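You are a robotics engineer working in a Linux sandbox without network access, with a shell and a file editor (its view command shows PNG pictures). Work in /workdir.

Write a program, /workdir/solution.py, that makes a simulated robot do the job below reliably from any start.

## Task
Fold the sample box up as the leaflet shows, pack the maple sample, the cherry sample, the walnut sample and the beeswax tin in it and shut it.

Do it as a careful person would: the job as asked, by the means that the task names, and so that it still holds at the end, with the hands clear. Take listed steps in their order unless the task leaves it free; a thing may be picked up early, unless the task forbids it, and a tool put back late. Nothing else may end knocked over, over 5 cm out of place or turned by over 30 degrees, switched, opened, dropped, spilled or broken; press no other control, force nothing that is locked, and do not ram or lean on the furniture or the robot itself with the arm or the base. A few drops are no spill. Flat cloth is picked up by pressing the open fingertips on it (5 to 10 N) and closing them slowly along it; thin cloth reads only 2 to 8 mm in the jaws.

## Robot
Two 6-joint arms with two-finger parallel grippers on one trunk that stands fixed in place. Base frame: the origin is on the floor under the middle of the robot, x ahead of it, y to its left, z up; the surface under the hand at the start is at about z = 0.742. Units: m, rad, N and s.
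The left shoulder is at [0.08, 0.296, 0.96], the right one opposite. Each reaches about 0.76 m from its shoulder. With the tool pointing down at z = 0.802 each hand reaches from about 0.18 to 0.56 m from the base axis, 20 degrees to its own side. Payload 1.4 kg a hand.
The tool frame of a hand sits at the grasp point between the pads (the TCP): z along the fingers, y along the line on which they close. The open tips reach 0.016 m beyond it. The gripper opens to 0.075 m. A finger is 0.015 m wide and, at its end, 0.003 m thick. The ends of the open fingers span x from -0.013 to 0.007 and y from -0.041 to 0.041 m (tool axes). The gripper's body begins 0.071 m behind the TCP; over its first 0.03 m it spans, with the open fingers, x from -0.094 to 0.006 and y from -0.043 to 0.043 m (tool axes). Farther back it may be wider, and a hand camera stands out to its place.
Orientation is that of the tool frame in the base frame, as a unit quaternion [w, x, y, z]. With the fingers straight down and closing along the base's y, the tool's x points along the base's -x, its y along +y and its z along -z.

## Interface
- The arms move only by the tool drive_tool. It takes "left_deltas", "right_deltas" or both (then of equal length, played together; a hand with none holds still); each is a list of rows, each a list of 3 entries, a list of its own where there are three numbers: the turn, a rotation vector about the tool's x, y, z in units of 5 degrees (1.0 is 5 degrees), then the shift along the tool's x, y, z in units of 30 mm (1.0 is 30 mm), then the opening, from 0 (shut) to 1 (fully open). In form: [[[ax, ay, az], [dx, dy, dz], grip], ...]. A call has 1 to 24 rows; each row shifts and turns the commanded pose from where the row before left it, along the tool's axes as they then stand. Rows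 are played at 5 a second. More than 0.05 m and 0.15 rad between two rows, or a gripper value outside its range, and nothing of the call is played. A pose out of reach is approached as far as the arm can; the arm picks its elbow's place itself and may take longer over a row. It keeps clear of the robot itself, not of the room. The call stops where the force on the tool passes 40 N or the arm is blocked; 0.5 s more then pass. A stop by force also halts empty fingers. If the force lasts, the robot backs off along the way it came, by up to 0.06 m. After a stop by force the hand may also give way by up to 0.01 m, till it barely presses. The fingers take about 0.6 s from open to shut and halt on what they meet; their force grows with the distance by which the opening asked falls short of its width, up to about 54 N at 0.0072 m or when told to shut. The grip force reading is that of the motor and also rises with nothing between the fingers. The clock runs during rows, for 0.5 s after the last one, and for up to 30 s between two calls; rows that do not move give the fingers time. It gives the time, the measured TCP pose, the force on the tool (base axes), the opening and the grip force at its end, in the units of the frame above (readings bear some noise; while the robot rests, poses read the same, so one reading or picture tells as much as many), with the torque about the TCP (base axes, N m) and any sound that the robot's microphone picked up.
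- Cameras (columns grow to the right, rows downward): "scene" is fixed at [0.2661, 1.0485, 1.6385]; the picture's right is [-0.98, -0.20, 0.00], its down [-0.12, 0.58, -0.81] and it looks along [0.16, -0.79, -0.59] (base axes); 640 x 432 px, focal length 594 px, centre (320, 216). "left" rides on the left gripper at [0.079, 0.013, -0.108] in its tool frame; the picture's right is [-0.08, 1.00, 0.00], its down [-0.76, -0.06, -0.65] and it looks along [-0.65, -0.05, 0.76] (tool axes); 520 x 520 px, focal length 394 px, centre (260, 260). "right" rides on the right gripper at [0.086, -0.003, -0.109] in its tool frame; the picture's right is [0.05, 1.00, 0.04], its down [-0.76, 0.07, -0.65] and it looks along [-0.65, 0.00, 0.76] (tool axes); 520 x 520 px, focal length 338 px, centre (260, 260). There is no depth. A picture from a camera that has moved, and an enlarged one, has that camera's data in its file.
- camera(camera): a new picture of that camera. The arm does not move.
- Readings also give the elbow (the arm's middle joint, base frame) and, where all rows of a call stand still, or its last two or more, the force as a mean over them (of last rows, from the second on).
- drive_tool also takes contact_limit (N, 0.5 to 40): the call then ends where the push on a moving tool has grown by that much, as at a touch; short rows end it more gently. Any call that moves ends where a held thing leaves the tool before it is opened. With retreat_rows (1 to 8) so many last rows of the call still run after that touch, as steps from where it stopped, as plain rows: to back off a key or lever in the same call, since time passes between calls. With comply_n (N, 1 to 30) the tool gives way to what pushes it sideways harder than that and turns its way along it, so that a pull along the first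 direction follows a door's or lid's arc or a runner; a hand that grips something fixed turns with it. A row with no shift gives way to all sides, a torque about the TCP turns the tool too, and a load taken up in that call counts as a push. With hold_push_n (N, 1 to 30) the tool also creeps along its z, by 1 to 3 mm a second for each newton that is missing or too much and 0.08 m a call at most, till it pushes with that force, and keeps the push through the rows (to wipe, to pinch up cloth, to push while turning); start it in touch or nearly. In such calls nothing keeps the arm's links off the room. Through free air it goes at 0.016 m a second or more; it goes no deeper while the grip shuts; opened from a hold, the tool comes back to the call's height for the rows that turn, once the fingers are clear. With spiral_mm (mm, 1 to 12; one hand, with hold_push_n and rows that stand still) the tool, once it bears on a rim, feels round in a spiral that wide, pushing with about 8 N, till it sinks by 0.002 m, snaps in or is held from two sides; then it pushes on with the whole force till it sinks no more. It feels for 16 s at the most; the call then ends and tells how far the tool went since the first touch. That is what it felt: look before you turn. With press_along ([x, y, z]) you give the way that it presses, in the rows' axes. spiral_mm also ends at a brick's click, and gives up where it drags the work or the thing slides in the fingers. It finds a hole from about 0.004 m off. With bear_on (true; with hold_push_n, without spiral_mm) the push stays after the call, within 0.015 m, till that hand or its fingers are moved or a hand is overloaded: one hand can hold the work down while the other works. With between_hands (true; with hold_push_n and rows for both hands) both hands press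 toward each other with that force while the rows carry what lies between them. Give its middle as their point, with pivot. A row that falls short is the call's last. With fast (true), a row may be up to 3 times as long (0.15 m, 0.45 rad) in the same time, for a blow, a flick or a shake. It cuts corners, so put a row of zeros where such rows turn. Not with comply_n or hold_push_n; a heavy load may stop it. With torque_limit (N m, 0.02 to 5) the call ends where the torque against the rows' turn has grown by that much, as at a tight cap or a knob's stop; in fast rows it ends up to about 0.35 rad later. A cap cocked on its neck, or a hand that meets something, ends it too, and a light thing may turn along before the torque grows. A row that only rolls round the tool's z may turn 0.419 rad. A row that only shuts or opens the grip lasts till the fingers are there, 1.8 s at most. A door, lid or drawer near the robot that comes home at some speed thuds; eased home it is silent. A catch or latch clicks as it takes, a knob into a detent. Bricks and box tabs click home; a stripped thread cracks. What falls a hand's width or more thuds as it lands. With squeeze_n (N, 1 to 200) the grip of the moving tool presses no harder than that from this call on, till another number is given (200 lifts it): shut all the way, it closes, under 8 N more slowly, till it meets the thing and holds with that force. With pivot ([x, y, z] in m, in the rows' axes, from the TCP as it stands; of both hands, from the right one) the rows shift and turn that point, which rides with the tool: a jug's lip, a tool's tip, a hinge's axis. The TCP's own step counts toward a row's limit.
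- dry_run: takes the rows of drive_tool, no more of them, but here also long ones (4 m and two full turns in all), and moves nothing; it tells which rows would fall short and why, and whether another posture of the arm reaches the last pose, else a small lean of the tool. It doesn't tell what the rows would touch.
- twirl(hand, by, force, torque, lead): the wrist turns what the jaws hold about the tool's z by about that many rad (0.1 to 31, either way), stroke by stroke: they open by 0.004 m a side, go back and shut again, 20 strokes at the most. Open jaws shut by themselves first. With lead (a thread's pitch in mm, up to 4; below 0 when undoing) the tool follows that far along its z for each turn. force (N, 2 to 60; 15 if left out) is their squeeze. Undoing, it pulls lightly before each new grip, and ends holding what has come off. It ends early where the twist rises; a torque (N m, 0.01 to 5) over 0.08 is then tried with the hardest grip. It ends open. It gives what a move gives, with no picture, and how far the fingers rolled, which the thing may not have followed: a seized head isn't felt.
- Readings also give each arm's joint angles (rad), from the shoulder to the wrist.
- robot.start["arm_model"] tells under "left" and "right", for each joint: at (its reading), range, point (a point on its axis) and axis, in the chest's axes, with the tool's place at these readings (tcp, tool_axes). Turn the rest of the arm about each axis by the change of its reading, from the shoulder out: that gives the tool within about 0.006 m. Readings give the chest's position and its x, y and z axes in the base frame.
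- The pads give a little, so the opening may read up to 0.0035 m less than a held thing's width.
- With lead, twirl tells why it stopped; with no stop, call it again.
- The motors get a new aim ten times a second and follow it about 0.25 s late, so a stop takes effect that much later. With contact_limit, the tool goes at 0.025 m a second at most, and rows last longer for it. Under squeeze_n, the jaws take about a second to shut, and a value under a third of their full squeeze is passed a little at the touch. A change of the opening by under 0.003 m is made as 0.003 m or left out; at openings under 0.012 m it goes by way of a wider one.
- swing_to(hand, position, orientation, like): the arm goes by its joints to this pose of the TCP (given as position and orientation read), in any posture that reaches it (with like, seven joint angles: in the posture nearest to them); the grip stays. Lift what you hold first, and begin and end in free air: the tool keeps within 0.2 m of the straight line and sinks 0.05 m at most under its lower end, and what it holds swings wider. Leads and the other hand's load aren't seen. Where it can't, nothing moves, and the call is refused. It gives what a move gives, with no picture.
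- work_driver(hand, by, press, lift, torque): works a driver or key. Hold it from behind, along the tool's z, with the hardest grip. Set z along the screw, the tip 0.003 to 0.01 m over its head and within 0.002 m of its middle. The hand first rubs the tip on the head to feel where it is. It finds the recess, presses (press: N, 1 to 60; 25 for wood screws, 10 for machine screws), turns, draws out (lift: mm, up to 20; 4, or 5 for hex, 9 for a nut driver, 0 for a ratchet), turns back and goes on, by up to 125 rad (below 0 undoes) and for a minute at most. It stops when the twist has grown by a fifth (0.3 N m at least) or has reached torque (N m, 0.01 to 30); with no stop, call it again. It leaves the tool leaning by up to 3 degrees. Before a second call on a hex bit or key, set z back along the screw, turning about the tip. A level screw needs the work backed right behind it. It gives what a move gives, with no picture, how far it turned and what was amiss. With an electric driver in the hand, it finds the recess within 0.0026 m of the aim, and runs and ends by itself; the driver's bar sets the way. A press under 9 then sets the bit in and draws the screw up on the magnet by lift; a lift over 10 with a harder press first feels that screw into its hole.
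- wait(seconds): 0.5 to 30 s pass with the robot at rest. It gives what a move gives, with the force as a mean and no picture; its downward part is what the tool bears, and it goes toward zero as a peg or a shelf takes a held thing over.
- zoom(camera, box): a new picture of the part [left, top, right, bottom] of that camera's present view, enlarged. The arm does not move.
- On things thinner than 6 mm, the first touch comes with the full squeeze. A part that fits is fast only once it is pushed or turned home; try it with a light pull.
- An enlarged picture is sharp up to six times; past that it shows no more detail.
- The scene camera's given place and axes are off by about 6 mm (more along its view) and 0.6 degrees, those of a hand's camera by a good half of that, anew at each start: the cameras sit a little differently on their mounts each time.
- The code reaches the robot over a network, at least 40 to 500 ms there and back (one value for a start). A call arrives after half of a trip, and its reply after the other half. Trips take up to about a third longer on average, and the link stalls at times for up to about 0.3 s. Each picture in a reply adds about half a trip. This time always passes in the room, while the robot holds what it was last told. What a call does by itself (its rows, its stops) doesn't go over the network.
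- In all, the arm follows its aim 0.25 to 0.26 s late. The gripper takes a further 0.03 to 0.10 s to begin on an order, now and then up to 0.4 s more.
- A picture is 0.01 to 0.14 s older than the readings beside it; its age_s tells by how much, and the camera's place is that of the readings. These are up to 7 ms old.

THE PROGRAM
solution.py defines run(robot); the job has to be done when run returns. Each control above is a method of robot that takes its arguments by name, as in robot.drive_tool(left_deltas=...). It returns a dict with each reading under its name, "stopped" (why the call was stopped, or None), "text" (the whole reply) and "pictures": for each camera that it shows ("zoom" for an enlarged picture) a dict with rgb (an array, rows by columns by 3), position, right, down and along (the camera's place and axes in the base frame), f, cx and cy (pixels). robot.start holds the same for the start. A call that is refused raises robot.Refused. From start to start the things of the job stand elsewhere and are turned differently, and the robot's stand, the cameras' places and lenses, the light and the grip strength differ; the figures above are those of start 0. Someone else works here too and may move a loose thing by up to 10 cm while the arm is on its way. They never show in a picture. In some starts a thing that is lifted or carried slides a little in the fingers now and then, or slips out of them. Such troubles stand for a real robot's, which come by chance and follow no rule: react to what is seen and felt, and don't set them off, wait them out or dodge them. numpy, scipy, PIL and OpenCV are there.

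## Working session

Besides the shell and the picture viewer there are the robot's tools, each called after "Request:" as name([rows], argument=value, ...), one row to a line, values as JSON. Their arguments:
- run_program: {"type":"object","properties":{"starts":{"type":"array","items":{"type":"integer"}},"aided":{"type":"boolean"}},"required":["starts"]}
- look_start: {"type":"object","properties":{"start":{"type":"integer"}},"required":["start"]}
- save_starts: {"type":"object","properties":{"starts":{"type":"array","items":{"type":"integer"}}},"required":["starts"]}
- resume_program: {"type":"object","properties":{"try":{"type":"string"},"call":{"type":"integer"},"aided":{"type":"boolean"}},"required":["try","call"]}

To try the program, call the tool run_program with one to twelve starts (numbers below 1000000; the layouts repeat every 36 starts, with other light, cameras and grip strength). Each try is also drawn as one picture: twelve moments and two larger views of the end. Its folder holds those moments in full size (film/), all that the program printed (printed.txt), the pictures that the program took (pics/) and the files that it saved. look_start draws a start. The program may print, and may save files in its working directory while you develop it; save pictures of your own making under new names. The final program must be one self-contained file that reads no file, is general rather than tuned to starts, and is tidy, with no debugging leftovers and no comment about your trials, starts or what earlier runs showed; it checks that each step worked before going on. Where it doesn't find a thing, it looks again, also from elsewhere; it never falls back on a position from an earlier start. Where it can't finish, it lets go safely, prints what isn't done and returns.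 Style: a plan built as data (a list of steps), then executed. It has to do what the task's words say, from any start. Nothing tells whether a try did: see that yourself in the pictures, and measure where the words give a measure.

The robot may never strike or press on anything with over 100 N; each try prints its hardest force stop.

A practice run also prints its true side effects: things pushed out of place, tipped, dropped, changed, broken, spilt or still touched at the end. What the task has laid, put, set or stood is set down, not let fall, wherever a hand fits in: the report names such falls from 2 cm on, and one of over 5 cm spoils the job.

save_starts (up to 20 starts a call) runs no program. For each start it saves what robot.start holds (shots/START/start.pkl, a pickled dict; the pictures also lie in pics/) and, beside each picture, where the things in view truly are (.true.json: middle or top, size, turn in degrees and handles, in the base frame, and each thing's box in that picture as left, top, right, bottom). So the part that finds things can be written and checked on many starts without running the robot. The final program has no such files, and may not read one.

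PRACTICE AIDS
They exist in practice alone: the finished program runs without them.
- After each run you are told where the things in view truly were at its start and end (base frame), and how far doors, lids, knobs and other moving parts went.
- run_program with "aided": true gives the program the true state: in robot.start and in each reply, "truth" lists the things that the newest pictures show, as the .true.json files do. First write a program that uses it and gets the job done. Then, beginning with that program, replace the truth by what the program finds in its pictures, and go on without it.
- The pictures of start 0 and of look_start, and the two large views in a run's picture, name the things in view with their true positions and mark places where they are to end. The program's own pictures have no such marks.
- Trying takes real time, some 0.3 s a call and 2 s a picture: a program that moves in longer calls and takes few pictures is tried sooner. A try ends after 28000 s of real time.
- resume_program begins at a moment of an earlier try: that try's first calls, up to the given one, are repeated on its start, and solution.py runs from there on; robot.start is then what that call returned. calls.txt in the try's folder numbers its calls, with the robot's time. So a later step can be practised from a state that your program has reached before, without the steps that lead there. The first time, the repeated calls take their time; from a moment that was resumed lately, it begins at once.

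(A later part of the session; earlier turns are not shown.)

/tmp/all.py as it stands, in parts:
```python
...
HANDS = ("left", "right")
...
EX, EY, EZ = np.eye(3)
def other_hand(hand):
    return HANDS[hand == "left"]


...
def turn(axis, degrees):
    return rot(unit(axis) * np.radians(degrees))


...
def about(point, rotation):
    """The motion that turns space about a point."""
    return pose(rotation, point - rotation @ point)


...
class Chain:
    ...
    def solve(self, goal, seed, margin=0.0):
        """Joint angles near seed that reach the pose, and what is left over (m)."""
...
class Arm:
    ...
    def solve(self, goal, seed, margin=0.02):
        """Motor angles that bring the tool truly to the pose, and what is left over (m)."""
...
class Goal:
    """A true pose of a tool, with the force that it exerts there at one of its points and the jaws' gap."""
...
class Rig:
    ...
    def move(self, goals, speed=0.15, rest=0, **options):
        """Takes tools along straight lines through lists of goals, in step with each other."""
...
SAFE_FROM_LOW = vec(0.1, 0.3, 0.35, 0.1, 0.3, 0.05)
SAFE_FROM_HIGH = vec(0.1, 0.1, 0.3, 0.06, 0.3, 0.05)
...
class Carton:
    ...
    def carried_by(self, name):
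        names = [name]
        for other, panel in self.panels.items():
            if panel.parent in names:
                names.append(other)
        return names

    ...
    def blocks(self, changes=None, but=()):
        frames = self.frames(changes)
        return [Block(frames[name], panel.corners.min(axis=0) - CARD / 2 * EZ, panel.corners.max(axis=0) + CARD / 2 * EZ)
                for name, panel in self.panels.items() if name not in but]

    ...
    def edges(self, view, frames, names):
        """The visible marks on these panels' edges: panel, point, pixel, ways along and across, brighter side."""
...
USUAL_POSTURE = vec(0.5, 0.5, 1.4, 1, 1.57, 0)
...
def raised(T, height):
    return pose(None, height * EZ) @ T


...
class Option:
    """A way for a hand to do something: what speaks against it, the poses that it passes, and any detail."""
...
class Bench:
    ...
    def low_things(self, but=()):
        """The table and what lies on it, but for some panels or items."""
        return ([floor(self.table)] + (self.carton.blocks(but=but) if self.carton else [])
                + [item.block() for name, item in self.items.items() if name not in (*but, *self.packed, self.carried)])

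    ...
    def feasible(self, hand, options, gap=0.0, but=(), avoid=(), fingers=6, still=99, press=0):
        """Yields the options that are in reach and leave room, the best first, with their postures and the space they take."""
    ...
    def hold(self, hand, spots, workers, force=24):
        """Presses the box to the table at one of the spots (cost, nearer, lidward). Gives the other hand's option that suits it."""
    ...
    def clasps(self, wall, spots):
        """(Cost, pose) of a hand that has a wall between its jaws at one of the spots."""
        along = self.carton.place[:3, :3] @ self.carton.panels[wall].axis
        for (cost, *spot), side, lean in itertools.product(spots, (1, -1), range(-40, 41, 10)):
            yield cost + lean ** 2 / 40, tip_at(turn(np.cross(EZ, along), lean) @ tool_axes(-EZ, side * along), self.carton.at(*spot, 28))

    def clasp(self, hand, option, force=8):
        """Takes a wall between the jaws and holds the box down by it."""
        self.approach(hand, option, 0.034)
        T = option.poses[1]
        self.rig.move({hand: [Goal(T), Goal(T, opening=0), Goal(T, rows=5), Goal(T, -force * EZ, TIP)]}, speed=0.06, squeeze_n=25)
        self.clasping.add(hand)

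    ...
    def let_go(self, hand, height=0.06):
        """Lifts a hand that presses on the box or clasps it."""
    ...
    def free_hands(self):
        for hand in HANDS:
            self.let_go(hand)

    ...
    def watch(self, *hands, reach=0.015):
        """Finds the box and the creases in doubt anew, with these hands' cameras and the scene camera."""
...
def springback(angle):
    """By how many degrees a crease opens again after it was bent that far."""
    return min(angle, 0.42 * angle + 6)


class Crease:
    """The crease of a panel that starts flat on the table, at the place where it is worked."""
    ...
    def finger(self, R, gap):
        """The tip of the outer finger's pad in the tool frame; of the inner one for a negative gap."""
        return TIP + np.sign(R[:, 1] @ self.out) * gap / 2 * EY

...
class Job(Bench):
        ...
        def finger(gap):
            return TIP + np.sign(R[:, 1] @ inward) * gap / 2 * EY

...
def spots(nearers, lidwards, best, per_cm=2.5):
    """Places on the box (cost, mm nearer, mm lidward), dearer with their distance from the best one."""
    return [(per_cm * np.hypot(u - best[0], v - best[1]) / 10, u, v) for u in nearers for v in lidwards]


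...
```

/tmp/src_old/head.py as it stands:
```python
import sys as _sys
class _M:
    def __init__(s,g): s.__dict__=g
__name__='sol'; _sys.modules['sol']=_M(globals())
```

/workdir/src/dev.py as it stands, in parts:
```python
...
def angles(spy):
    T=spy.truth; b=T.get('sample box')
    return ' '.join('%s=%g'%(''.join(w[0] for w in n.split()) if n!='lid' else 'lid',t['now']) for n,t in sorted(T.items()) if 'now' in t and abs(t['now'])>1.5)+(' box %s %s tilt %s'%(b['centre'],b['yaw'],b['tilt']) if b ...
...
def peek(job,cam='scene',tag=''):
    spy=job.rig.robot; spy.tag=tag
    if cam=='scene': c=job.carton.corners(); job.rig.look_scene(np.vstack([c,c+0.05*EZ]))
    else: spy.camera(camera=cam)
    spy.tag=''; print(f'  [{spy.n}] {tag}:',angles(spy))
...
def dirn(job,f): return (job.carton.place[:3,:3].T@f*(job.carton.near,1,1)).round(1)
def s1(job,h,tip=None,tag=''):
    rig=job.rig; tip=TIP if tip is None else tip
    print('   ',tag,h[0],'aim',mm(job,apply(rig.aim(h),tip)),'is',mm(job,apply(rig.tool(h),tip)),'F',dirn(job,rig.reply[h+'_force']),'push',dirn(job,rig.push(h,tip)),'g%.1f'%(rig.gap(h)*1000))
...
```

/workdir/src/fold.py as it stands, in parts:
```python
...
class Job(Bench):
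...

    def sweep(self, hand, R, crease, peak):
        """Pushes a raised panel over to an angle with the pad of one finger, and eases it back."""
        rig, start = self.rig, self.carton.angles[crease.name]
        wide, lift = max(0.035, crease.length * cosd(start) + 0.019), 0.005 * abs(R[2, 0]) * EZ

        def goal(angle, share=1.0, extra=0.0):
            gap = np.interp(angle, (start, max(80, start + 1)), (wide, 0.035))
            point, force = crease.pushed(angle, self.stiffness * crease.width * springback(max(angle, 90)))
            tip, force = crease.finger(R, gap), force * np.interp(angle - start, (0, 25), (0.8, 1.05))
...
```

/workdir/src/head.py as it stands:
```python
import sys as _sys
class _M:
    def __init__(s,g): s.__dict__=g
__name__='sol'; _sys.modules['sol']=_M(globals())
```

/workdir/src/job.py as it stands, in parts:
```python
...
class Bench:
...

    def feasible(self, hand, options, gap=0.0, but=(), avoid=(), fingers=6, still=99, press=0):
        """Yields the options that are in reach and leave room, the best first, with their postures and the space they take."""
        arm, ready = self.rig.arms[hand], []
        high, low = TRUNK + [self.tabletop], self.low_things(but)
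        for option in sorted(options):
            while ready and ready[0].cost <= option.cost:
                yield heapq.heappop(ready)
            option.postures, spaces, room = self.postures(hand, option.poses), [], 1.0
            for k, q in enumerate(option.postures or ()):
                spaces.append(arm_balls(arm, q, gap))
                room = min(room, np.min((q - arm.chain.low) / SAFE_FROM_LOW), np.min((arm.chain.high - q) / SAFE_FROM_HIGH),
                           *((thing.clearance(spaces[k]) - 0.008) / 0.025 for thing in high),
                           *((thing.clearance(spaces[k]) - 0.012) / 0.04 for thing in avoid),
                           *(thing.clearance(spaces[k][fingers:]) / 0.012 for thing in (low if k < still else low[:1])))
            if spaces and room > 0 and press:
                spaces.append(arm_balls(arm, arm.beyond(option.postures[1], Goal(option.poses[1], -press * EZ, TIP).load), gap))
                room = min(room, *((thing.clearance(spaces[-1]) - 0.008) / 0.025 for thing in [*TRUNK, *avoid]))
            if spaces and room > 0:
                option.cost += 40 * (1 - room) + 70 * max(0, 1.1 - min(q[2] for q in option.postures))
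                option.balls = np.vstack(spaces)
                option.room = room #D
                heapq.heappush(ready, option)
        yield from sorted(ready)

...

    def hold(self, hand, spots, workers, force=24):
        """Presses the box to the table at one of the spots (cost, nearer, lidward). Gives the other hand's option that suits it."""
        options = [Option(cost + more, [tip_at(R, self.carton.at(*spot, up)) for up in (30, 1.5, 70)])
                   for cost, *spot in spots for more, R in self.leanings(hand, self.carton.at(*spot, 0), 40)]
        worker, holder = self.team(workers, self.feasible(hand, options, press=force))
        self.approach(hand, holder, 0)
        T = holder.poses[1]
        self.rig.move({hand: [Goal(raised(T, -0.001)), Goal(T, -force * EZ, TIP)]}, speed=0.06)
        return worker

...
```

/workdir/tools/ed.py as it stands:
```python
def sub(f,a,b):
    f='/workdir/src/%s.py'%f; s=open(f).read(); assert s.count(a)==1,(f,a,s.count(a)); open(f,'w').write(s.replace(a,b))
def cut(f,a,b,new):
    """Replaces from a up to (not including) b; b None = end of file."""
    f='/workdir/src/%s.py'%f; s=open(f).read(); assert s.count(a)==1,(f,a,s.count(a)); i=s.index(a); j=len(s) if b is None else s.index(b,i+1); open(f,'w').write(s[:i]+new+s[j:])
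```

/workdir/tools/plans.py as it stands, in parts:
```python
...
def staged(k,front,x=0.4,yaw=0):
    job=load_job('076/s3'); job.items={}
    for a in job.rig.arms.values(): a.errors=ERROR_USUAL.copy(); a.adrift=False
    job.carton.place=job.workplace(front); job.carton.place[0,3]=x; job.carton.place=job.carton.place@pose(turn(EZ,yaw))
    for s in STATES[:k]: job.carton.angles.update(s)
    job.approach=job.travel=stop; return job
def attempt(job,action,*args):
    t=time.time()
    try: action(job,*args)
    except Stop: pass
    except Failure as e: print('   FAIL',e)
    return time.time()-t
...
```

```bash
cd /workdir; for r in 082 085 086 087 089; do echo == $r; cut -c1-130 runs/${r}_start39/printed.txt | head -n -1 | head -32; done; python3 -c "import mujoco; print(mujoco.__version__)"
```

```text
== 082
down in [-94.1 -65.8   4.5] out [-156.4  -65.7   -1.9] roll -5.8 g 62.6 gf 0.0 push [ 0.8 -0.3 -2.4] 0.0
edge in [-81.6 -66.7   5.4] out [-144.3  -66.4   -2.1] roll -6.8 g 63.1 gf 2.6 push [ 7.3 -0.2 -3.2] 0.0
  [215] p: lbe=-18.7 ls=86.2 box [0.413, -0.071, 0.746] 4.0 tilt 0
press in [-79.6 -70.8  -4.5] out [-142.1  -69.6   -7.6] roll -2.8 g 62.6 gf 0.1 push [  4.8  -0.2 -21.9] 0.0
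  [217] p: lbe=-18.7 ls=86.2 box [0.412, -0.071, 0.746] 4.0 tilt 0
squeeze in [-79.4 -70.9  -4.6] out [-141.5  -70.3   -7.4] roll -2.6 g 62.2 gf 14.4 push [  5.2  -0.3 -21.7] 0.6
  [219] p: lbe=-18.7 ls=86.2 box [0.412, -0.071, 0.746] 4.0 tilt 0
1 in [-78.7 -71.1  -4.3] out [-140.6  -70.4   -3.9] roll 0.3 g 61.9 gf 13.7 push [  5.3  -0.3 -21.9] 4.5
4 in [-78.1 -71.4  -4.6] out [-139.9  -70.8   -1.2] roll 3.1 g 61.9 gf 12.9 push [  5.3  -0.3 -22. ] 8.0
  [222] p: lbe=-18.7 ls=86.2 rs=8 box [0.412, -0.071, 0.746] 4.0 tilt 0
7 in [-77.8 -71.2  -4.3] out [-139.1  -70.5    1.9] roll 5.8 g 61.7 gf 11.8 push [  5.1  -0.2 -22.3] 11.4
10 in [-77.2 -71.3  -4.2] out [-137.9  -70.7    5.1] roll 8.7 g 61.4 gf 10.4 push [  5.2  -0.2 -22.3] 15.2
  [225] p: lbe=-18.7 ls=86.2 rs=15.2 box [0.412, -0.071, 0.746] 4.0 tilt 0
13 in [-77.  -71.5  -4.4] out [-134.6  -70.9    7.3] roll 11.5 g 58.8 gf 0.1 push [  5.2  -0.1 -22.2] 0.1
16 in [-76.6 -71.5  -4.6] out [-133.6  -70.9    9.9] roll 14.3 g 58.8 gf 0.1 push [  5.1  -0.  -22.1] 0.1
  [228] p: lbe=-18.7 ls=86.2 box [0.412, -0.071, 0.746] 4.0 tilt 0
20 in [-76.  -71.4  -4.9] out [-132.   -70.8   13.1] roll 17.8 g 58.8 gf 0.1 push [  4.9   0.  -22.5] 0.1
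24 in [-75.5 -71.3  -5. ] out [-129.8  -70.6   17. ] roll 22.1 g 58.6 gf 0.0 push [  5.2  -0.1 -22.6] 0.1
== 085
down in [-94.2   6.4] out [-156.5   -0. ] roll -5.8 g 62.6 gf 0.0 0.0 t 545.8
edge in [-84.3   6.5] out [-147.4    0.2] roll -5.8 g 63.4 gf 2.9 0.0 t 548.1
(-3, None) in [-83.7   1.3] out [-146.5   -1.7] roll -2.7 g 62.9 gf 0.0 0.0 t 550.5
(-3, 7.9) in [-86.1   1.5] out [-145.8   -1.3] roll -2.7 g 59.8 gf 9.7 0.0 t 556.8
(-3, 11) in [-86.1   1.5] out [-145.8   -1.3] roll -2.7 g 59.8 gf 10.2 0.0 t 558.2
(1, 12) in [-86.2   1.8] out [-145.6    3.4] roll 1.5 g 59.5 gf 9.3 5.0 t 559.7
(5, 13) in [-85.9   1.7] out [-145.2    7.1] roll 5.2 g 59.5 gf 8.1 9.4 t 561.1
(9, 14) in [-86.3   1.8] out [-144.2   11. ] roll 9.0 g 58.6 gf 12.5 14.0 t 562.6
(13, 14.5) in [-86.4   1.5] out [-111.4    5.9] roll 10.1 g 25.4 gf 0.1 0.0 t 565.1
(17, 14) in [-86.3   1.4] out [-86.3   1.4] roll 11.4 g 0.0 gf 22.1 0.0 t 566.6
(22, 13.5) in [-86.3   1.8] out [-86.3   1.8] roll 16.7 g 0.0 gf 21.9 0.0 t 568.1
(28, 13) in [-86.4   1.9] out [-86.4   1.9] roll 22.9 g 0.0 gf 22.2 0.0 t 569.5
(34, 12.5) in [-86.2   2.1] out [-86.2   2.1] roll 28.9 g 0.0 gf 21.9 0.0 t 571.0
(40, 12) in [-86.2   2.5] out [-86.2   2.5] roll 35.2 g 0.0 gf 22.1 0.0 t 572.4
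== 086
down in [-93.8   5.5] out [-156.1   -1. ] roll -6.0 g 62.6 gf 0.0 0.0 F 9
edge in [-84.5   6.8] out [-147.5    0.3] roll -5.9 g 63.4 gf 2.9 0.0 F 11
(-3, 0) in [-81.1  -0.9] out [-144.1   -4.1] roll -2.9 g 63.1 gf 2.1 0.0 F 25
(-3, 4.6) in [-84.9   1.1] out [-144.6   -1.9] roll -2.8 g 59.8 gf 7.9 0.3 F 27
(2, 4.6) in [-83.6  -0.6] out [-143.1    1.3] roll 1.8 g 59.5 gf 5.6 5.6 F 30
(6, 4.6) in [-82.8  -1.1] out [-141.8    4.5] roll 5.5 g 59.3 gf 5.2 9.7 F 29
(10, 4.6) in [-82.4  -1.8] out [-140.6    7.9] roll 9.5 g 59.0 gf 3.6 14.7 F 26
   [220] stopped in row 2 (right hand): the arm was blocked (hand on something outside); the commanded pose is now the measured on
Traceback (most recent call last):
  File "solution.py", line 2164, in run
    try: main(spy)
         ~~~~^^^^^
  File "solution.py", line 2218, in main
    rig.move({hand: goal(roll,closer/1000)}); say((roll,closer))
    ~~~~~~~~^^^^^^^^^^^^^^^^^^^^^^^^^^^^^^^^
  File "solution.py", line 597, in move
    self.play({hand: path[1:] + [path[-1]] * rest for hand, path in paths.items()}, **options)
    ~~~~~~~~~^^^^^^^^^^^^^^^^^^^^^^^^^^^^^^^^^^^^^^^^^^^^^^^^^^^^^^^^^^^^^^^^^^^^^^^^^^^^^^^^^
  File "solution.py", line 541, in play
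    raise Halt("an arm was stopped on its way")
sol.Halt: an arm was stopped on its way
== 087
down in [-93.2   5.7] out [-155.5   -1.1] roll -6.2 g 62.6 gf 0.0 0.0 F 12
edge in [-84.6   6.9] out [-147.7    0.4] roll -5.8 g 63.4 gf 3.1 0.0 F 15
(-3, 0) in [-84.1   1.4] out [-146.6   -1.1] roll -2.3 g 62.6 gf 0.0 0.0 F 24
(-3, 3.5) in [-86.7   1.2] out [-146.2   -1.4] roll -2.5 g 59.5 gf 2.5 0.0 F 23
(2, 3.5) in [-86.1   1.5] out [-145.6    3.9] roll 2.3 g 59.5 gf 2.9 5.3 F 25
(6, 3.5) in [-85.7   1.7] out [-144.9    7.9] roll 6.0 g 59.5 gf 2.2 9.9 F 26
(6, 6.7) in [-88.6   1.8] out [-144.8    8.4] roll 6.7 g 56.6 gf 1.8 10.3 F 23
(8, 6.7) in [-88.7   2.1] out [-144.7   10.7] roll 8.8 g 56.6 gf 1.0 12.5 F 26
(10, 6.7) in [-88.5   2. ] out [-144.1   12.1] roll 10.4 g 56.6 gf 1.0 14.1 F 25
(12, 6.7) in [-69.7   1.2] out [-124.8    9.3] roll 8.4 g 55.7 gf 0.2 0.1 F 26
(14, 6.7) in [-68.9   0.8] out [-123.7   10.5] roll 10.1 g 55.7 gf 0.0 0.1 F 26
(16, 6.7) in [-68.4  -0.3] out [-122.6   11.1] roll 11.8 g 55.4 gf 0.1 0.1 F 25
(18, 6.7) in [-68.2  -0.5] out [-122.   13.] roll 14.1 g 55.4 gf 0.0 0.1 F 28
(22, 6.7) in [-67.3  -2.3] out [-119.7   14.8] roll 18.0 g 55.2 gf 0.1 0.1 F 27
== 089
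edge in [-74.7   7.5] out [-147.3  -62.5   -0.1] roll -6.0 g 73.0 gf 2.5 0.0
press in [-77.3   2.1] out [-149.8  -63.8   -0.3] roll -1.9 g 72.5 gf 0.0 0.0
sq in [-81.2   2.2] out [-148.6  -64.1    0.1] roll -1.8 g 67.4 gf 7.0 0.3
2 in [-81.2   2.6] out [-148.3  -63.9    6.1] roll 2.9 g 67.2 gf 6.5 6.5
6 in [-87.3   2.3] out [-112.4  -66.2    4.1] roll 4.0 g 25.2 gf 0.1 0.0
edge in [-81.6   7.5] out [-144.3  -60.8    0.2] roll -6.6 g 63.1 gf 1.3 0.0
press in [-84.3   2.8] out [-146.6  -62.6   -0.3] roll -2.8 g 62.4 gf 0.1 0.0
sq in [-89.6   2.3] out [-145.4  -63.1    0.2] roll -2.2 g 55.9 gf 7.7 -0.0
2 in [-89.8   2.6] out [-145.4  -63.5    5. ] roll 2.5 g 55.7 gf 6.9 5.2
6 in [-90.    2.6] out [-145.3  -64.2    8.7] roll 6.3 g 55.7 gf 6.2 9.4
9 in [-92.5   2.7] out [-125.1  -64.7    7.2] roll 7.9 g 32.9 gf 0.2 0.0
edge in [-88.8   6.9] out [-143.7  -61.1    0.5] roll -6.7 g 55.2 gf 1.4 0.0
press in [-91.2   2.9] out [-145.8  -62.9   -0.1] roll -3.1 g 54.7 gf 0.1 0.0
sq in [-95.8   2.4] out [-144.2  -63.7    0. ] roll -2.8 g 48.5 gf 5.9 -0.0
2 in [-95.8   2.6] out [-144.2  -63.6    4.5] roll 2.2 g 48.5 gf 6.1 4.7
6 in [-95.7   2.8] out [-143.9  -64.8    7.9] roll 6.0 g 48.5 gf 5.9 8.4
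9 in [-95.1   2.8] out [-142.7  -64.7   10.3] roll 8.9 g 48.2 gf 6.2 11.4
12 in [-95.3   3.1] out [-142.4  -65.    13.1] roll 12.0 g 48.2 gf 4.9 13.9
15 in [-96.8   2.2] out [-123.5  -65.     8.5] roll 13.3 g 27.4 gf 0.0 0.0
3.10.0
```

```bash
cd /workdir; sed -n 1,70p src/space.py; cat tools/plans.py; python3 -c "
import pickle,numpy as np
e=pickle.load(open('tools/edges.pkl','rb')); print(type(e)); print({k:np.round(v,3).tolist() for k,v in e.items()} if isinstance(e,dict) else e)"
```

```text
# ---------------------------------------------------------------- free space

def hand_balls(gap, camera):
    """Balls (x, y, z, radius in the tool frame) that cover a hand and its camera."""
    half = gap / 2
    finger = [(-0.001, 0.0015, 0.012, 0.005), (-0.004, 0.002, 0.002, 0.009), (-0.008, 0.004, -0.014, 0.014),
              (-0.019, 0.004, -0.017, 0.012), (-0.008, 0.008, -0.034, 0.015), (-0.034, 0.008, -0.038, 0.016),
              (-0.008, 0.013, -0.062, 0.019), (-0.033, 0.013, -0.060, 0.018), (-0.058, 0.013, -0.063, 0.018),
              (-0.082, 0.013, -0.070, 0.018)]
    balls = [(x, side * (half + y), z, r) for x, y, z, r in finger for side in (1, -1)]
    balls += [(x, y, -0.085, 0.026) for x in (-0.013, -0.044, -0.075) for y in (-0.026, 0.026)]
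    balls += [(-0.044, 0, -0.115, 0.036), (-0.044, 0, -0.15, 0.036), (-0.044, 0, -0.185, 0.04), (-0.085, 0, -0.11, 0.02)]
    rod = vec(-0.02, 0, -0.125)
    balls += [(*(rod + (camera - rod) * share), 0.011) for share in (0.2, 0.4, 0.6, 0.8)]
    return np.array(balls + [(*(camera + vec(0.008, 0, -0.01)), 0.021)])


def arm_balls(arm, q, gap):
    """Balls (base frame) that cover an arm from the shoulder to the fingertips."""
    T, points, axes = arm.frames(q)
    hand = np.vstack([hand_balls(gap, arm.mount[:3, 3]), arm.held])
    hand[:, :3] = apply(T, hand[:, :3])
    forearm = points[2] + rot(-axes[2] * 1.33) @ unit(points[3] - points[2]) * 0.06
    links = [(*(a + (b - a) * share), radius) for a, b, count, radius in
             ((points[1], points[2], 6, 0.046), (forearm, points[3], 7, 0.041), (points[3], points[4], 3, 0.042))
             for share in np.linspace(0, 1, count)]
    return np.vstack([hand, links[1:]])


class Block:
    """An obstacle: a cuboid given by its pose and its extent in that frame."""

    def __init__(self, place, low, high):
        self.into = inverse(place)
        self.middle, self.half = (vec(*high) + low) / 2, (vec(*high) - low) / 2

    def clearance(self, balls):
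        beyond = np.abs(apply(self.into, balls[:, :3]) - self.middle) - self.half
        return np.min(np.linalg.norm(np.maximum(beyond, 0), axis=1) + np.minimum(beyond.max(axis=1), 0) - balls[:, 3])


class Balls:
    """An obstacle made of balls."""

    def __init__(self, balls):
        self.balls = balls

    def clearance(self, balls):
        return np.min(cdist(balls[:, :3], self.balls[:, :3]) - balls[:, 3:] - self.balls[:, 3])


def floor(level):
    """The obstacle that fills everything ahead of the robot up to a level."""
    return Block(np.eye(4), (0.1, -2, 0), (2, 2, level))


TRUNK = [Block(np.eye(4), (-0.2, -0.42, 0.83), (0.13, 0.42, 0.895)),
         Block(np.eye(4), (-0.12, -0.06, 0.0), (0.03, 0.06, 1.6))]


def find_way(arm, goal, gap, obstacles, wish=0.025):
    """Motor angles to pass through from the arm's aim to a goal, clear of the obstacles; None if there's no way."""
    def room(q):
        balls = arm_balls(arm, q, gap)
        return min(obstacle.clearance(balls) for obstacle in obstacles)

    start = arm.aim
    ends = [(q, min(wish, room(q) - 0.002)) for q in (start, goal)]
exec(open('/workdir/tools/lib.py').read()); exec('def tell'+open('/workdir/src/dev.py').read().split('def tell')[1].split('\ndef ')[0])
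class Stop(Exception): pass
def stop(*a,**k): raise Stop
STATES=[{'near side':88,'near front ear':-20,'near back ear':-20},{'far side':90,'far front ear':-37,'far back ear':-37},{'far front ear':82},{'near front ear':82},dict.fromkeys((*ROLLED,'far front ear','near front ear','near side'),90),{'far back ear':82},{'near back ear':82},{'near wing':97},{'far wing':97},{'flap':72}]
def staged(k,front,x=0.4,yaw=0):
    job=load_job('076/s3'); job.items={}
    for a in job.rig.arms.values(): a.errors=ERROR_USUAL.copy(); a.adrift=False
    job.carton.place=job.workplace(front); job.carton.place[0,3]=x; job.carton.place=job.carton.place@pose(turn(EZ,yaw))
    for s in STATES[:k]: job.carton.angles.update(s)
    job.approach=job.travel=stop; return job
def attempt(job,action,*args):
    t=time.time()
    try: action(job,*args)
    except Stop: pass
    except Failure as e: print('   FAIL',e)
    return time.time()-t
if _name=='__main__' and len(sys.argv)>1:
  for k in eval(sys.argv[1]):
    words,action,*args=PLAN[k+4]
    for front in eval(sys.argv[2]):
        print(words,front); t=attempt(staged(k,*np.atleast_1d(front)),action,*args)
        if t>8: print('   %.0f s'%t)
<class 'dict'>
{0: [0.07, 0.344], 1: [-0.05, 0.234], 2: [0.07, 0.24], 3: [-0.01, 0.252], 4: [-0.01, 0.214], 5: [0.07, 0.212], 6: [-0.13, 0.218], 7: [-0.1, 0.294], 8: [0.07, 0.242], 9: [-0.12, 0.276], 10: [0.03, 0.198], 11: [0.08, 0.21], 12: [0.0, 0.288], 13: [-0.08, 0.236], 14: [0.11, 0.204], 15: [-0.12, 0.242], 16: [0.07, 0.244], 17: [0.1, 0.308], 18: [0.04, 0.258], 19: [0.07, 0.212], 20: [-0.02, 0.25], 21: [-0.03, 0.252], 22: [0.1, 0.254], 23: [0.02, 0.198], 24: [-0.05, 0.202], 25: [0.05, 0.284], 26: [0.0, 0.188], 27: [-0.11, 0.26], 28: [-0.02, 0.248], 29: [-0.17, 0.296], 30: [-0.07, 0.228], 31: [0.05, 0.24],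 32: [-0.07, 0.21], 33: [-0.1, 0.262], 34: [0.0, 0.28], 35: [-0.1, 0.18]}
```

```bash
cd /workdir; cat src/survey.py; cat tools/lib.py
```

```text
    # ------------------------------------------------------------ learning the arms' errors and the table

    def overview(self, hands, jitter=0.0):
        """Pictures of the whole table from high above."""
        views = []
        for hand in hands:
            self.set_gap(hand, 0.075)
            for q in OVERVIEW:
                self.travel(hand, q + jitter * vec(-1, 0, 0, 0, -0.5, 2))
                views.append(self.rig.look(hand))
            self.park(hand)
        return views + [self.rig.look_scene(GROUND[30:190:10, 25:380:10].reshape(-1, 3) + self.table * EZ)]

    def find_blank(self, views):
        """The rough pose of the flat blank; learns the cameras' tints from it."""
        blank, _ = match_blank(views, self.table, (0.45, 0), 0.3, range(0, 360, 4))
        around = GROUND[cv2.dilate(cells_within(apply(blank, outline_samples()[0])), disc(0.12)) > 0] + self.table * EZ
        for camera in self.rig.tints:
            own = [view for view in views if view.camera == camera]
            for view in own:
                view.balance(USUAL_TINT)
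            warmth = np.concatenate([sample(view.warmth, view.pixels(around))[view.shows(view.pixels(around))] for view in own])
            if len(warmth) > 2000 and np.ptp(np.percentile(warmth, (15, 80))) > 0.15:
                self.rig.tints[camera] = np.percentile(warmth, (15, 80))
            for view in own:
                view.balance(self.rig.tints[camera])
        ways_round = [blank, blank @ about(vec(0, 0.06, 0), turn(EZ, 180))]
        return max(ways_round, key=lambda guess: sum(match_near(view, guess)[1] for view in views))

    def survey_postures(self, hand, blank, count):
        """Postures, as unlike each other and the earlier ones as may be, from which a hand sees much of the blank."""
        arm, random = self.rig.arms[hand], np.random.default_rng(1)
        points, other = apply(blank, outline_samples()[0]), Balls(self.rig.balls(other_hand(hand)))
        view = View(self.rig.robot.start["pictures"][hand], hand)
        view.hide_solids(gripper_solids(0), 6, arm.mount)
        found = []
        for _ in range(12000):
            q = random.uniform((-0.5, -0.2, 0.35, -0.2, 0.7, -1.9), (1.4, 1.45, 2.4, 1.5, 2.4, 1.9))
            T = arm.chain.forward(q)
            if not 0.08 < T[2, 3] - self.table < 0.18 or np.linalg.norm(T[:2, 3] - points.mean(axis=0)[:2]) > 0.28:
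                continue
            seen = points[view.shows(view.pixels(points, T @ arm.mount))]
            if len(seen) > 170 and np.linalg.svd(seen - seen.mean(axis=0), compute_uv=False)[1] > 0.07 * len(seen) ** 0.5:
                balls = arm_balls(arm, q, 0)
                if (min(thing.clearance(balls) for thing in TRUNK) > 0.01
                        and min(thing.clearance(balls) for thing in self.low_things()[:1] + [self.tabletop, other]) > 0.06):
                    found.append(q)
        earlier = [arm.aim] + [view.joints for view, *_ in self.survey.sightings if view.camera == hand]
        rest, order = [], [arm.aim]
        for _ in range(min(count, len(found))):
            rest.append(found[np.argmax(cdist(found, earlier + rest, w=vec(3, 3, 2, 2, 3, 0.5)).min(axis=1))])
        while rest:
            order.append(rest.pop(np.argmin(cdist(rest, order[-1:]))))
        print('candidates', len(found)) #D
        return order[1:]

    def sight(self, views):
        """Adds pictures of the flat blank to the survey."""
        for view in views:
            blank = self.survey.blanks[-1]
            found = fit_blank(view, match_near(view, blank)[0])
            if found:
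                d = difference(blank, view.place @ found[0]); print(view.camera[0], (d[:3]*1000).round(), np.degrees(d[3:]), end='; ') #D
                self.survey.add(view, found)
            else: print('no', view.camera[0], end='; ') #D
        self.survey.solve()
        self.table = self.survey.blanks[-1][2, 3] - CARD / 2

    def tour(self, hand, count):
        self.set_gap(hand, 0)
        for q in self.survey_postures(hand, self.survey.blanks[-1], count):
            self.travel(hand, q, [floor(self.table + 0.035)])
            self.sight([self.rig.look(hand)])
        self.park(hand)

    def sight_fingertips(self, hand):
        """Adds to the survey where a hand's camera sees the fingertips, against the blank."""
        arm = self.rig.arms[hand]
        for lidward, height in ((0.05, 0.085), (0.15, 0.085), (0, 0.11), (0.1, 0.11)):
            point = apply(self.survey.blanks[-1], (0, lidward, 0))
            sight = unit(TIP - arm.mount[:3, 3])
            options = [Option(cost, [tip_at(R, point + R @ sight * height / (R @ sight)[2])])
                       for cost, R in self.leanings(hand, point) if (R @ sight)[2] < -0.4]
            self.travel(hand, self.choose(hand, options, 0.075, avoid=[self.tabletop]).postures[0], [floor(self.table + 0.035)])
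            self.set_gap(hand, 0.075)
            opened = self.rig.look(hand)
            self.set_gap(hand, 0)
            shut = self.rig.look(hand)
            tips = find_fingertips(opened, shut, arm.mount)
            if tips is not None:
                self.survey.fingertips[hand] = (opened.without_picture(), opened.gap - shut.gap, tips)
                self.sight([shut])
                return
        raise Failure(f"the {hand} camera doesn't see the fingertips")

    def map_table(self, views):
        for view in views:
            view.place = self.survey.place_of(view)
        self.tabletop = Tabletop(views, self.table, self.survey.blanks[-1])

    def look_around(self):
        """Finds the blank, learns from it where the arms and cameras truly are, and finds the things to pack."""
        views = []
        for hand in sorted(HANDS, key=lambda hand: -abs(self.rig.tool(hand)[1, 3])):
            self.park(hand)
        for jitter in (0, 0.15, 0.3):
            views += self.overview(HANDS, jitter)
            self.survey = Survey(self.rig, self.find_blank(views))
            self.sight(views)
            if len(self.survey.sightings) > 2:
                break
        else:
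            raise Failure("the blank isn't found")
        self.map_table(views)
        for hand in HANDS:
            self.sight_fingertips(hand)
            self.tour(hand, 5)
        self.carton = Carton(self.survey.blanks[-1])
        self.map_table(views)
        for jitter in (0.2, 0.35, None):
            if self.name_items(views):
                return
            if jitter:
                views += self.overview(HANDS, jitter)
        raise Failure("not all things to pack are found")

    def items_in(self, views):
        """The things that these pictures show on the table, the best seen first."""
        found = []
        for view in views:
            view.hide_solids(self.carton.solids(), 2)
            found += spot_items(view, self.table)
        distinct = []
        for item in sorted(found, key=lambda item: -item.quality):
            if self.tabletop.room(item.place[None, :3, 3]) > 0 and all(item.distance(other) > 0.035 for other in distinct):
                distinct.append(item)
        return distinct

    def name_items(self, views):
        """Tells the things to pack apart, if all of them are seen."""
        found = self.items_in(views)
        samples, tins = ([item for item in found if item.is_round == kind] for kind in (False, True))
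        if len(samples) < 3 or not tins:
            return False
        maple = max(samples[:3], key=lambda item: item.colour[1])
        walnut, cherry = sorted((item for item in samples[:3] if item is not maple), key=lambda item: item.colour[0])
        self.items = dict(zip((*SAMPLES, TIN), (maple, cherry, walnut, tins[0])))
        return True

    def recalibrate(self):
        self.survey.blanks.append(self.carton.place)
        for hand in HANDS:
            self.park(hand)
        self.sight([self.rig.look_scene(self.carton.corners())])
        for hand in HANDS:
            self.tour(hand, 7)
        self.carton.place = self.survey.blanks[-1]
import pickle,glob,json,time,sys
_name=__name__; exec(open('/workdir/src/head.py').read())
_src=''.join(open(f'/workdir/src/{_f}').read() for _f in open('/workdir/src/ORDER').read().split()); open('/tmp/all.py','w').write(_src); exec(compile(_src,'/tmp/all.py','exec'))
sys.modules['sol']=sys.modules['__main__']
np.set_printoptions(precision=2,suppress=True,linewidth=200)
def truth_of(s):
    T={}
    for c in ['scene','left','right']:
        for t in json.load(open(f'/workdir/shots/{s}/pics/000_{c}.true.json'))['things']: T[t['name']]=t
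    return T
class Fake:
    def __init__(s,start): s.start=start
def start_of(s): return pickle.load(open(f'/workdir/shots/{s}/start.pkl','rb'))
class Kinematic:
    """Stand-in robot: perfect tracking, no pictures."""
    Refused=RuntimeError
    def __init__(s,start,last=None):
        s.start=start; s.r=dict(last or start); s.ch={h:Chain(start,h) for h in HANDS}; s.T={h:read_pose(s.r,h) for h in HANDS}; s.q={h:read_joints(s.r,h) for h in HANDS}; s.trace=[]
    def drive_tool(s,**kw):
        r=dict(s.r); n=0
        for h in HANDS:
            for a,d,g in kw.get(h+'_deltas',[]):
                a=np.radians(5)*np.array(a); d=0.03*np.array(d); assert np.linalg.norm(a)<=0.15 and np.linalg.norm(d)<=0.05,(a,d)
                s.T[h]=s.T[h]@pose(rot(a),d); s.q[h],e=s.ch[h].solve(s.T[h],s.q[h]); r[h+'_finger_gap']=g*0.075
                n=len(kw[h+'_deltas'])
            r[h+'_position']=s.T[h][:3,3]; r[h+'_orientation']=np.roll(Rotation.from_matrix(s.T[h][:3,:3]).as_quat(),1); r[h+'_joint angles']=np.insert(s.q[h],2,0); r[h+'_mean force']=[0,0,0]
        r['clock']+=n*0.2+0.8; s.r=r; return r
from PIL import Image, ImageDraw
def tname(c,n):
    n=n.replace('near','right' if c.near>0 else 'left').replace('far','left' if c.near>0 else 'right')
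    return n.replace('wing','lid wing').replace('flap','lid flap')
def overlay(c,v,sc=1.0,txt=''):
    im=Image.fromarray(v.rgb.astype(np.uint8)); im=im.resize((int(im.width*sc),int(im.height*sc)),Image.LANCZOS); d=ImageDraw.Draw(im)
    e=c.edges(v,c.frames(),c.panels)
    for p,s in zip((e[2]+.5)*sc-.5,e[5]): d.rectangle([p[0]-.5,p[1]-.5,p[0]+.6,p[1]+.6],fill=(0,255,0) if s else (0,255,255))
    d.text((3,3),txt,fill='yellow'); return im
def montage(ims,cols,path='/tmp/m.png'):
    w=max(i.width for i in ims);h=max(i.height for i in ims); M=Image.new('RGB',(w*cols,h*((len(ims)+cols-1)//cols)))
    for k,i in enumerate(ims): M.paste(i,((k%cols)*w,(k//cols)*h))
    M.save(path)
import copy
def rundir(r): return sorted(glob.glob('/workdir/runs/%s*'%('' if r=='last' else r)),key=lambda p:int(p.split('/')[-1].split('_')[0]))[-1]
def load_log(r): return pickle.load(open(rundir(r)+'/log.pkl','rb'))['log']
def load_job(p): r,n=p.split('/'); j,n,st=pickle.load(open(rundir(r)+'/ck_%s.pkl'%n,'rb')); j.rig.robot=Fake(st); j.__dict__.update({**Job(Fake(st)).__dict__,**j.__dict__}); return j
def mm(job,p): return (apply(inverse(job.carton.place),p)*1000*(job.carton.near,1,1)).round(1)
def dirn(job,f): return (job.carton.place[:3,:3].T@f*(job.carton.near,1,1)).round(1)
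def explain(job,hand,poses,gap=0.0,but=(),avoid=(),fingers=6):
    arm=job.rig.arms[hand]; ps=job.postures(hand,poses)
    if ps is None: return 'out of reach'
    B=[arm_balls(arm,q,gap) for q in ps]; names=['table']+[n for n in job.carton.panels if n not in but]+list(job.items)
    low={n:min(t.clearance(b[fingers:]) for b in B) for n,t in zip(names,job.low_things(but))}; n=min(low,key=low.get)
    return 'lim %.1f high %.0f avoid %.0f low %s %.0f q3 %.0f'%(min(min(np.min((q-arm.chain.low)/SAFE_FROM_LOW),np.min((arm.chain.high-q)/SAFE_FROM_HIGH)) for q in ps),1000*min(t.clearance(b) for t in TRUNK+job.leaflet for b in B),1000*min([t.clearance(b) for t in avoid for b in B]+[1]),n,1000*low[n],np.degrees(min(q[2] for q in ps)))
```

```bash
cd /workdir
cp -r src src_ctx8
python3 - <<'E'
exec(open('tools/ed.py').read())
sub('job','fingers=6, still=99, press=0):','fingers=6, still=99, press=0, also=()):')
sub('job','TRUNK + [self.tabletop], self.low_things(but)\n','TRUNK + [self.tabletop], self.low_things(but) + list(also)\n')
sub('job','def hold(self, hand, spots, workers, force=24):','def hold(self, hand, spots, workers, force=24, also=()):')
sub('job','self.feasible(hand, options, press=force))','self.feasible(hand, options, press=force, also=also))')
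sub('fold','''    def sweep(self, hand, R, crease, peak):''','''    def lever(self, role, name, pins, wall, grips, tilt):
        """Starts a flat panel's crease: one hand pins the panel to the table, the other tilts the box up by a wall."""
        hand, rig, carton = self.hand(role), self.rig, self.carton
        crease = Crease(carton, name, (0, 0))

        def tilted(T, angle):
            return about(crease.origin, turn(crease.axis, -angle)) @ T

        risen = copy.copy(carton)
        risen.place = tilted(carton.place, tilt)
        options = [Option(cost, [raised(T, 0.055), T, tilted(T, tilt / 2), tilted(T, tilt)]) for cost, T in self.clasps(wall, grips)]
        self.free_hands()
        lifters = self.feasible(hand, options, 0.03, but=carton.carried_by(wall))
        option = self.hold(other_hand(hand), pins, lifters, 14, risen.blocks(but=carton.carried_by(name)))
        self.clasp(hand, option, 0)
        T, rest = option.poses[1], tilt - springback(tilt)
        self.unsure = {name: (0, 45)}
        for angle in (10, 20, 30, 40, tilt): rig.move({hand: [Goal(tilted(T, angle), 1.5 * EZ)]}, speed=0.06); s1(self, hand); print(angle, angles(rig.robot)) #D
        peek(self, tag='lever') #D
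        rig.move({hand: [Goal(tilted(T, angle)) for angle in np.linspace(tilt, rest, 4)]}, speed=0.08)
        self.let_go(other_hand(hand), 0.08)
        rig.move({hand: [Goal(tilted(T, angle)) for angle in np.linspace(rest, 0, 4)]}, speed=0.06, rest=1)
        self.let_go(hand)
        self.watch(*HANDS)

    def sweep(self, hand, R, crease, peak):''')
E
cat > /tmp/p.py <<'E'
exec(open('/workdir/tools/plans.py').read())
for tilt in (40,50):
  print('far side',tilt); attempt(staged(1,.07),Job.lever,'front','far side',spots((-128,),(30,50,68),(-128,30),1),'near side',spots((96.5,),(-62,-40,-20),(96.5,0),1),tilt)
  for wall,u in (('near side',96.5),('far side',-96.5)):
    for fr in (.07,):
      print('wall top',wall,tilt,fr); attempt(staged(4,fr),Job.lever,'lid','wall top',spots((-40,0,40),(-138,),(0,-138),1),wall,spots((u,),(20,40,62),(u,60),1),tilt)
  print('back wall',tilt); attempt(staged(7,-.01),Job.lever,'front','back wall',spots((-30,0,30),(120,),(0,120),1),'front wall',spots((-40,0,40),(-78,),(0,-78),1),tilt)
  for wall,u in (('near side',96.5),('far side',-96.5)):
    print('back wall',wall,tilt); attempt(staged(7,-.01),Job.lever,'front','back wall',spots((-30,0,30),(120,),(0,120),1),wall,spots((u,),(-55,-30),(u,-60),1),tilt)
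    print('flap',wall,tilt); attempt(staged(7,-.01),Job.lever,'front','flap',spots((-30,0,30),(312,),(0,312),1),wall,spots((u,),(-30,0,30,55),(u,0),1),tilt)
  print('far wing',tilt); attempt(staged(7,-.01),Job.lever,'front','far wing',spots((-122,),(200,225,250),(-122,200),1),'near side',spots((96.5,),(-20,0,30,55),(96.5,55),1),tilt)
  print('near wing',tilt); attempt(staged(7,-.01),Job.lever,'front','near wing',spots((122,),(200,225,250),(122,200),1),'far side',spots((-96.5,),(-20,0,30,55),(-96.5,55),1),tilt)
E
time python3 /tmp/p.py 2>&1 | cut -c1-150
```

```text
far side 40
   work cost 42 room 1.00 at (96 -20 28) lean 40 z (-0 64) q (14 13 142 12 51 108) q3>87 
   hold cost 20 room 1.00 at (-128 68 2) lean 20 z (-29 -18) q (28 54 70 35 88 85) q3>66 apart 38 total 62
wall top near side 40 0.07
   work cost 64 room 1.00 at (96 62 28) lean 40 z (-0 -64) q (43 15 124 10 62 -40) q3>43 
   hold cost 16 room 1.00 at (-0 -138 2) lean 20 z (-24 24) q (4 25 122 17 77 36) q3>119 apart 35 total 80
wall top far side 40 0.07
   FAIL the hands have no room to work together
back wall 40
   work cost 44 room 0.99 at (40 -78 28) lean 40 z (-64 0) q (47 13 128 9 118 39) q3>68 
   hold cost 32 room 1.00 at (-0 120 2) lean 30 z (-3 -50) q (14 35 106 28 61 -10) q3>103 apart 35 total 76
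back wall near side 40
   work cost 30 room 1.00 at (96 -30 28) lean 30 z (-0 50) q (43 15 120 22 68 -43) q3>60 
   hold cost 30 room 0.81 at (-30 120 2) lean 20 z (14 -31) q (10 46 89 50 70 75) q3>86 apart 30 total 64
flap near side 40
   FAIL the hands have no room to work together
back wall far side 40
   FAIL the hands have no room to work together
flap far side 40
   FAIL the hands have no room to work together
far wing 40
   work cost 56 room 0.97 at (96 -20 28) lean 40 z (-0 64) q (40 13 127 10 60 -42) q3>57 
   hold cost 3 room 1.00 at (-122 200 2) lean 0 z (-0 0) q (16 53 68 58 90 -85) q3>64 apart 101 total 59
near wing 40
   work cost 33 room 1.00 at (-96 -20 28) lean 30 z (-0 50) q (28 51 61 51 64 -58) q3>61 
   hold cost 0 room 1.00 at (122 200 2) lean 0 z (-0 0) q (22 17 131 32 90 -0) q3>127 apart 102 total 33
far side 50
   FAIL the hands have no room to work together
wall top near side 50 0.07
   FAIL the hands have no room to work together
wall top far side 50 0.07
   FAIL the hands have no room to work together
back wall 50
   FAIL the hands have no room to work together
back wall near side 50
   work cost 66 room 0.88 at (96 -30 28) lean 40 z (-0 64) q (39 12 128 11 60 -44) q3>49 
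   hold cost 31 room 0.79 at (-30 120 2) lean 20 z (14 -31) q (10 46 89 50 70 75) q3>86 apart 30 total 101
flap near side 50
   FAIL the hands have no room to work together
back wall far side 50
   FAIL the hands have no room to work together
flap far side 50
   FAIL the hands have no room to work together
far wing 50
   FAIL the hands have no room to work together
near wing 50
   work cost 33 room 1.00 at (-96 -20 28) lean 30 z (-0 50) q (28 51 61 51 64 -58) q3>61 
   hold cost 2 room 1.00 at (122 200 2) lean 0 z (-0 0) q (29 15 133 31 90 -38) q3>130 apart 75 total 34
real	0m52.099s
user	0m51.927s
sys	0m0.206s
```

```bash
cd /workdir; cat > /tmp/p.py <<'E'
exec(open('/workdir/tools/plans.py').read())
job=staged(1,.07); c=job.carton; h=job.hand('front'); arm=job.rig.arms[h]
print(np.degrees(arm.chain.low),np.degrees(arm.chain.high),np.degrees(SAFE_FROM_LOW),np.degrees(SAFE_FROM_HIGH))
cr=Crease(c,'far side',(0,0))
for x in (.4,.34):
  job=staged(1,.07,x); c=job.carton; cr=Crease(c,'far side',(0,0))
  for cost,T in job.clasps('near side',[(0,96.5,-40)]):
    if dirn(job,T[:3,2])[1]<-0.1: continue
    out=[]
    for a in (0,30,40,50):
        q,m=arm.solve(about(cr.origin,turn(cr.axis,-a))@T,USUAL_POSTURE if a==0 else q); out.append('%s%s'%(np.degrees(q).round().astype(int),'' if m<5e-4 else 'X'))
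    print(x,dirn(job,T[:3,2])[1],dirn(job,T[:3,0])[1],*out)
E
time python3 /tmp/p.py 2>&1 | cut -c1-170
```

```text
[-148.  -88.    2.  -88.    2. -118.] [173. 118. 175.  88. 178. 118.] [ 5.73 17.19 20.05  5.73 17.19  2.86] [ 5.73  5.73 17.19  3.44 17.19  2.86]
0.4 0.6 0.8 [  9  27 144   1  50 102] [  7  33 105  66  47  98] [ 6 42 88 86 46 96] [ 5 56 61 87 46 95]X
0.4 0.5 0.9 [ 14  21 143   8  61 106] [ 10  34  99  72  55 100] [ 9 44 79 87 54 98]X [ 8 73 11 87 54 97]X
0.4 0.3 0.9 [ 20  18 140  15  71 111] [ 14  35  92  77  64 103] [ 12  48  68  87  62 100]X [11 75  9 87 62 98]X
0.4 0.2 1.0 [ 25  17 135  23  81 116] [ 17  37  85  83  72 106] [ 16  54  52  87  70 103]X [ 14  60  26  86  69 100]X
0.4 0.0 1.0 [ 31  18 129  32  90 117]X [ 21  41  77  87  79 109]X [ 19  64  16  87  78 105]X [ 17  58  26  83  77 101]X
0.4 0.6 -0.8 [ 23  15 141   5  54 -61] [ 16  34  91  71  43 -70] [ 14  48  66  87  42 -74]X [ 13  67  26  87  40 -76]X
0.4 0.5 -0.9 [ 29  15 136  12  64 -57] [ 20  36  84  77  52 -68] [ 18  53  52  87  50 -72]X [ 16  61  26  84  48 -76]X
0.4 0.3 -0.9 [ 35  17 130  20  73 -54] [ 24  40  76  82  60 -66] [ 21  60  26  87  57 -70]X [ 19  60  26  82  56 -75]X
0.4 0.2 -1.0 [ 39  22 123  28  82 -50] [ 28  45  69  87  67 -64]X [ 25  66  19  87  65 -69]X [ 23  59  26  81  63 -74]X
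0.4 0.0 -1.0 [ 44  27 115  37  90 -46] [ 32  51  59  87  75 -62]X [ 29  60  27  84  72 -67]X [ 26  59  27  80  70 -72]X
0.34 0.6 0.8 [ 12  21 159 -10  51 106] [  8  23 122  58  46 100] [  7  31 107  76  45  98] [ 6 41 90 87 45 96]X
0.34 0.5 0.9 [ 18  13 157  -1  61 111] [ 12  23 116  64  54 103] [ 10  32 100  82  53 100] [ 9 44 80 87 53 97]X
0.34 0.3 0.9 [ 25   8 153   9  72 117] [ 16  24 110  70  63 106] [ 14  34  93  87  61 102]X [12 49 65 87 61 99]X
0.34 0.2 1.0 [ 32   7 148  19  81 117]X [ 21  26 104  75  70 109] [ 18  37  84  87  69 105]X [ 16  59  28  87  68 101]X
0.34 0.0 1.0 [ 38  10 141  28  90 117]X [ 25  29  97  81  78 112] [ 22  42  75  87  76 107]X [ 20  66  10  87  75 103]X
0.34 0.6 -0.8 [ 30   5 155  -3  56 -53] [ 19  22 110  61  43 -66] [ 17  33  91  82  41 -70] [ 15  49  63  87  39 -75]X
0.34 0.5 -0.9 [ 37   5 149   6  66 -49] [ 23  24 103  67  51 -64] [ 21  37  83  87  48 -69]X [ 18  70   8  87  47 -74]X
0.34 0.3 -0.9 [ 42   9 142  15  75 -46] [ 28  28  96  73  58 -62] [ 25  41  75  87  56 -67]X [ 22  76   3  87  54 -72]X
0.34 0.2 -1.0 [ 48  14 135  24  83 -42] [ 32  32  90  78  66 -59] [ 29  46  64  87  63 -66]X [ 26  72   6  87  61 -71]X
0.34 0.0 -1.0 [ 52  20 126  33  90 -38] [ 37  37  83  84  73 -57] [ 33  54  48  87  70 -64]X [ 29  57  26  84  68 -70]X
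real	0m1.757s
user	0m1.850s
sys	0m0.090s
```

```bash
cd /workdir; grep -n "class Tabletop" -A32 src/items.py; sed -n 70,110p src/space.py
```

```text
32:class Tabletop:
33-    """A map of the table: how far each place is from its rim and from the leaflet, which is an obstacle."""
34-
35-    def __init__(self, views, level, blank):
36-        bare, other = np.zeros((2, *GROUND.shape[:2]))
37-        for view in views:
38-            pixels = view.pixels(GROUND + level * EZ)
39-            shown, cold = view.shows(pixels), sample(view.warmth, pixels) < -0.075
40-            bare, other = bare + (shown & cold), other + (shown & ~cold)
41-        card = cv2.dilate(cells_within(apply(blank, outline_samples()[0])), disc(0.02)) > 0
42-        table = largest_patch((bare > other) | card, 0.03) & ~card
43-        if not table.any():
44-            raise Failure("the table isn't seen")
45-        table = cells_within(GROUND[table])
46-        self.from_rim = cv2.distanceTransform(table, cv2.DIST_L2, 5) * CELL
47-        leaflet = largest_patch((table > 0) & ~card & (4 * bare < other), 0.05)
48-        self.from_leaflet = cv2.distanceTransform(np.uint8(~leaflet), cv2.DIST_L2, 5) * CELL - 0.01
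49-        self.top = level + 0.3
50-
51-    def room(self, points):
52-        """How far the bare table reaches round all of these points."""
53-        return np.min(np.minimum(self.from_rim[tuple(cells(points).T)], self.from_leaflet[tuple(cells(points).T)]))
54-
55-    def clearance(self, balls):
56-        aside = self.from_leaflet[tuple(cells(balls).T)]
57-        return np.min(np.hypot(np.maximum(aside, 0), np.maximum(balls[:, 2] - self.top, 0)) - balls[:, 3])
58-
59-
60-class Item:
61-    """A thing to pack: a sample or the round tin, with the pose of the middle of its underside."""
62-
63-    def __init__(self, is_round, place):
64-        self.is_round, self.place = is_round, place
    ends = [(q, min(wish, room(q) - 0.002)) for q in (start, goal)]

    def free(q):
        return room(q) > min([wish] + [least + 0.04 * np.abs(q - end).max() for end, least in ends])

    def straight(a, b):
        shares = np.linspace(0, 1, 2 + int(np.abs(b - a) @ vec(1, 1, 1, 0.6, 0.5, 0.35) / 0.05))[1:]
        return all(free(a + (b - a) * share) for share in random.permutation(shares))

    random = np.random.default_rng(0)
    if straight(start, goal):
        return [goal]
    trees = [[(start, None)], [(goal, None)]]
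    for attempt in range(1500):
        tree, other = trees[attempt % 2], trees[1 - attempt % 2]
        spread = min(1.0, 0.2 + attempt / 150) * vec(0.5, 0.6, 0.6, 0.7, 0.6, 0.7)
        aim = start + (goal - start) * random.uniform() + random.normal(size=6) * spread - vec(0, 0.2, 0, 0, 0, 0)
        near = min(tree, key=lambda node: np.abs(node[0] - aim).sum())
        q = near[0] + (aim - near[0]) * random.choice([0.25, 0.5, 1.0])
        q = np.clip(q, arm.chain.low + SAFE_FROM_LOW, arm.chain.high - SAFE_FROM_HIGH)
        if not straight(near[0], q):
            continue
        tree.append((q, near))
        for link in (other[0], min(other, key=lambda node: np.abs(node[0] - q).sum())):
            if straight(q, link[0]):
                halves = []
                for node in (tree[-1], link)[::1 - 2 * (attempt % 2)]:
                    halves.append([])
                    while node:
                        halves[-1].append(node[0])
                        node = node[1]
                stops, way = halves[0][::-1] + halves[1], []
                while len(stops) > 1:
                    stops = stops[next(k for k in range(len(stops) - 1, 0, -1) if k == 1 or straight(stops[0], stops[k])):]
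                    way.append(stops[0])
                return way
    return None


SAFE_FROM_LOW = vec(0.1, 0.3, 0.35, 0.1, 0.3, 0.05)
SAFE_FROM_HIGH = vec(0.1, 0.1, 0.3, 0.06, 0.3, 0.05)
```

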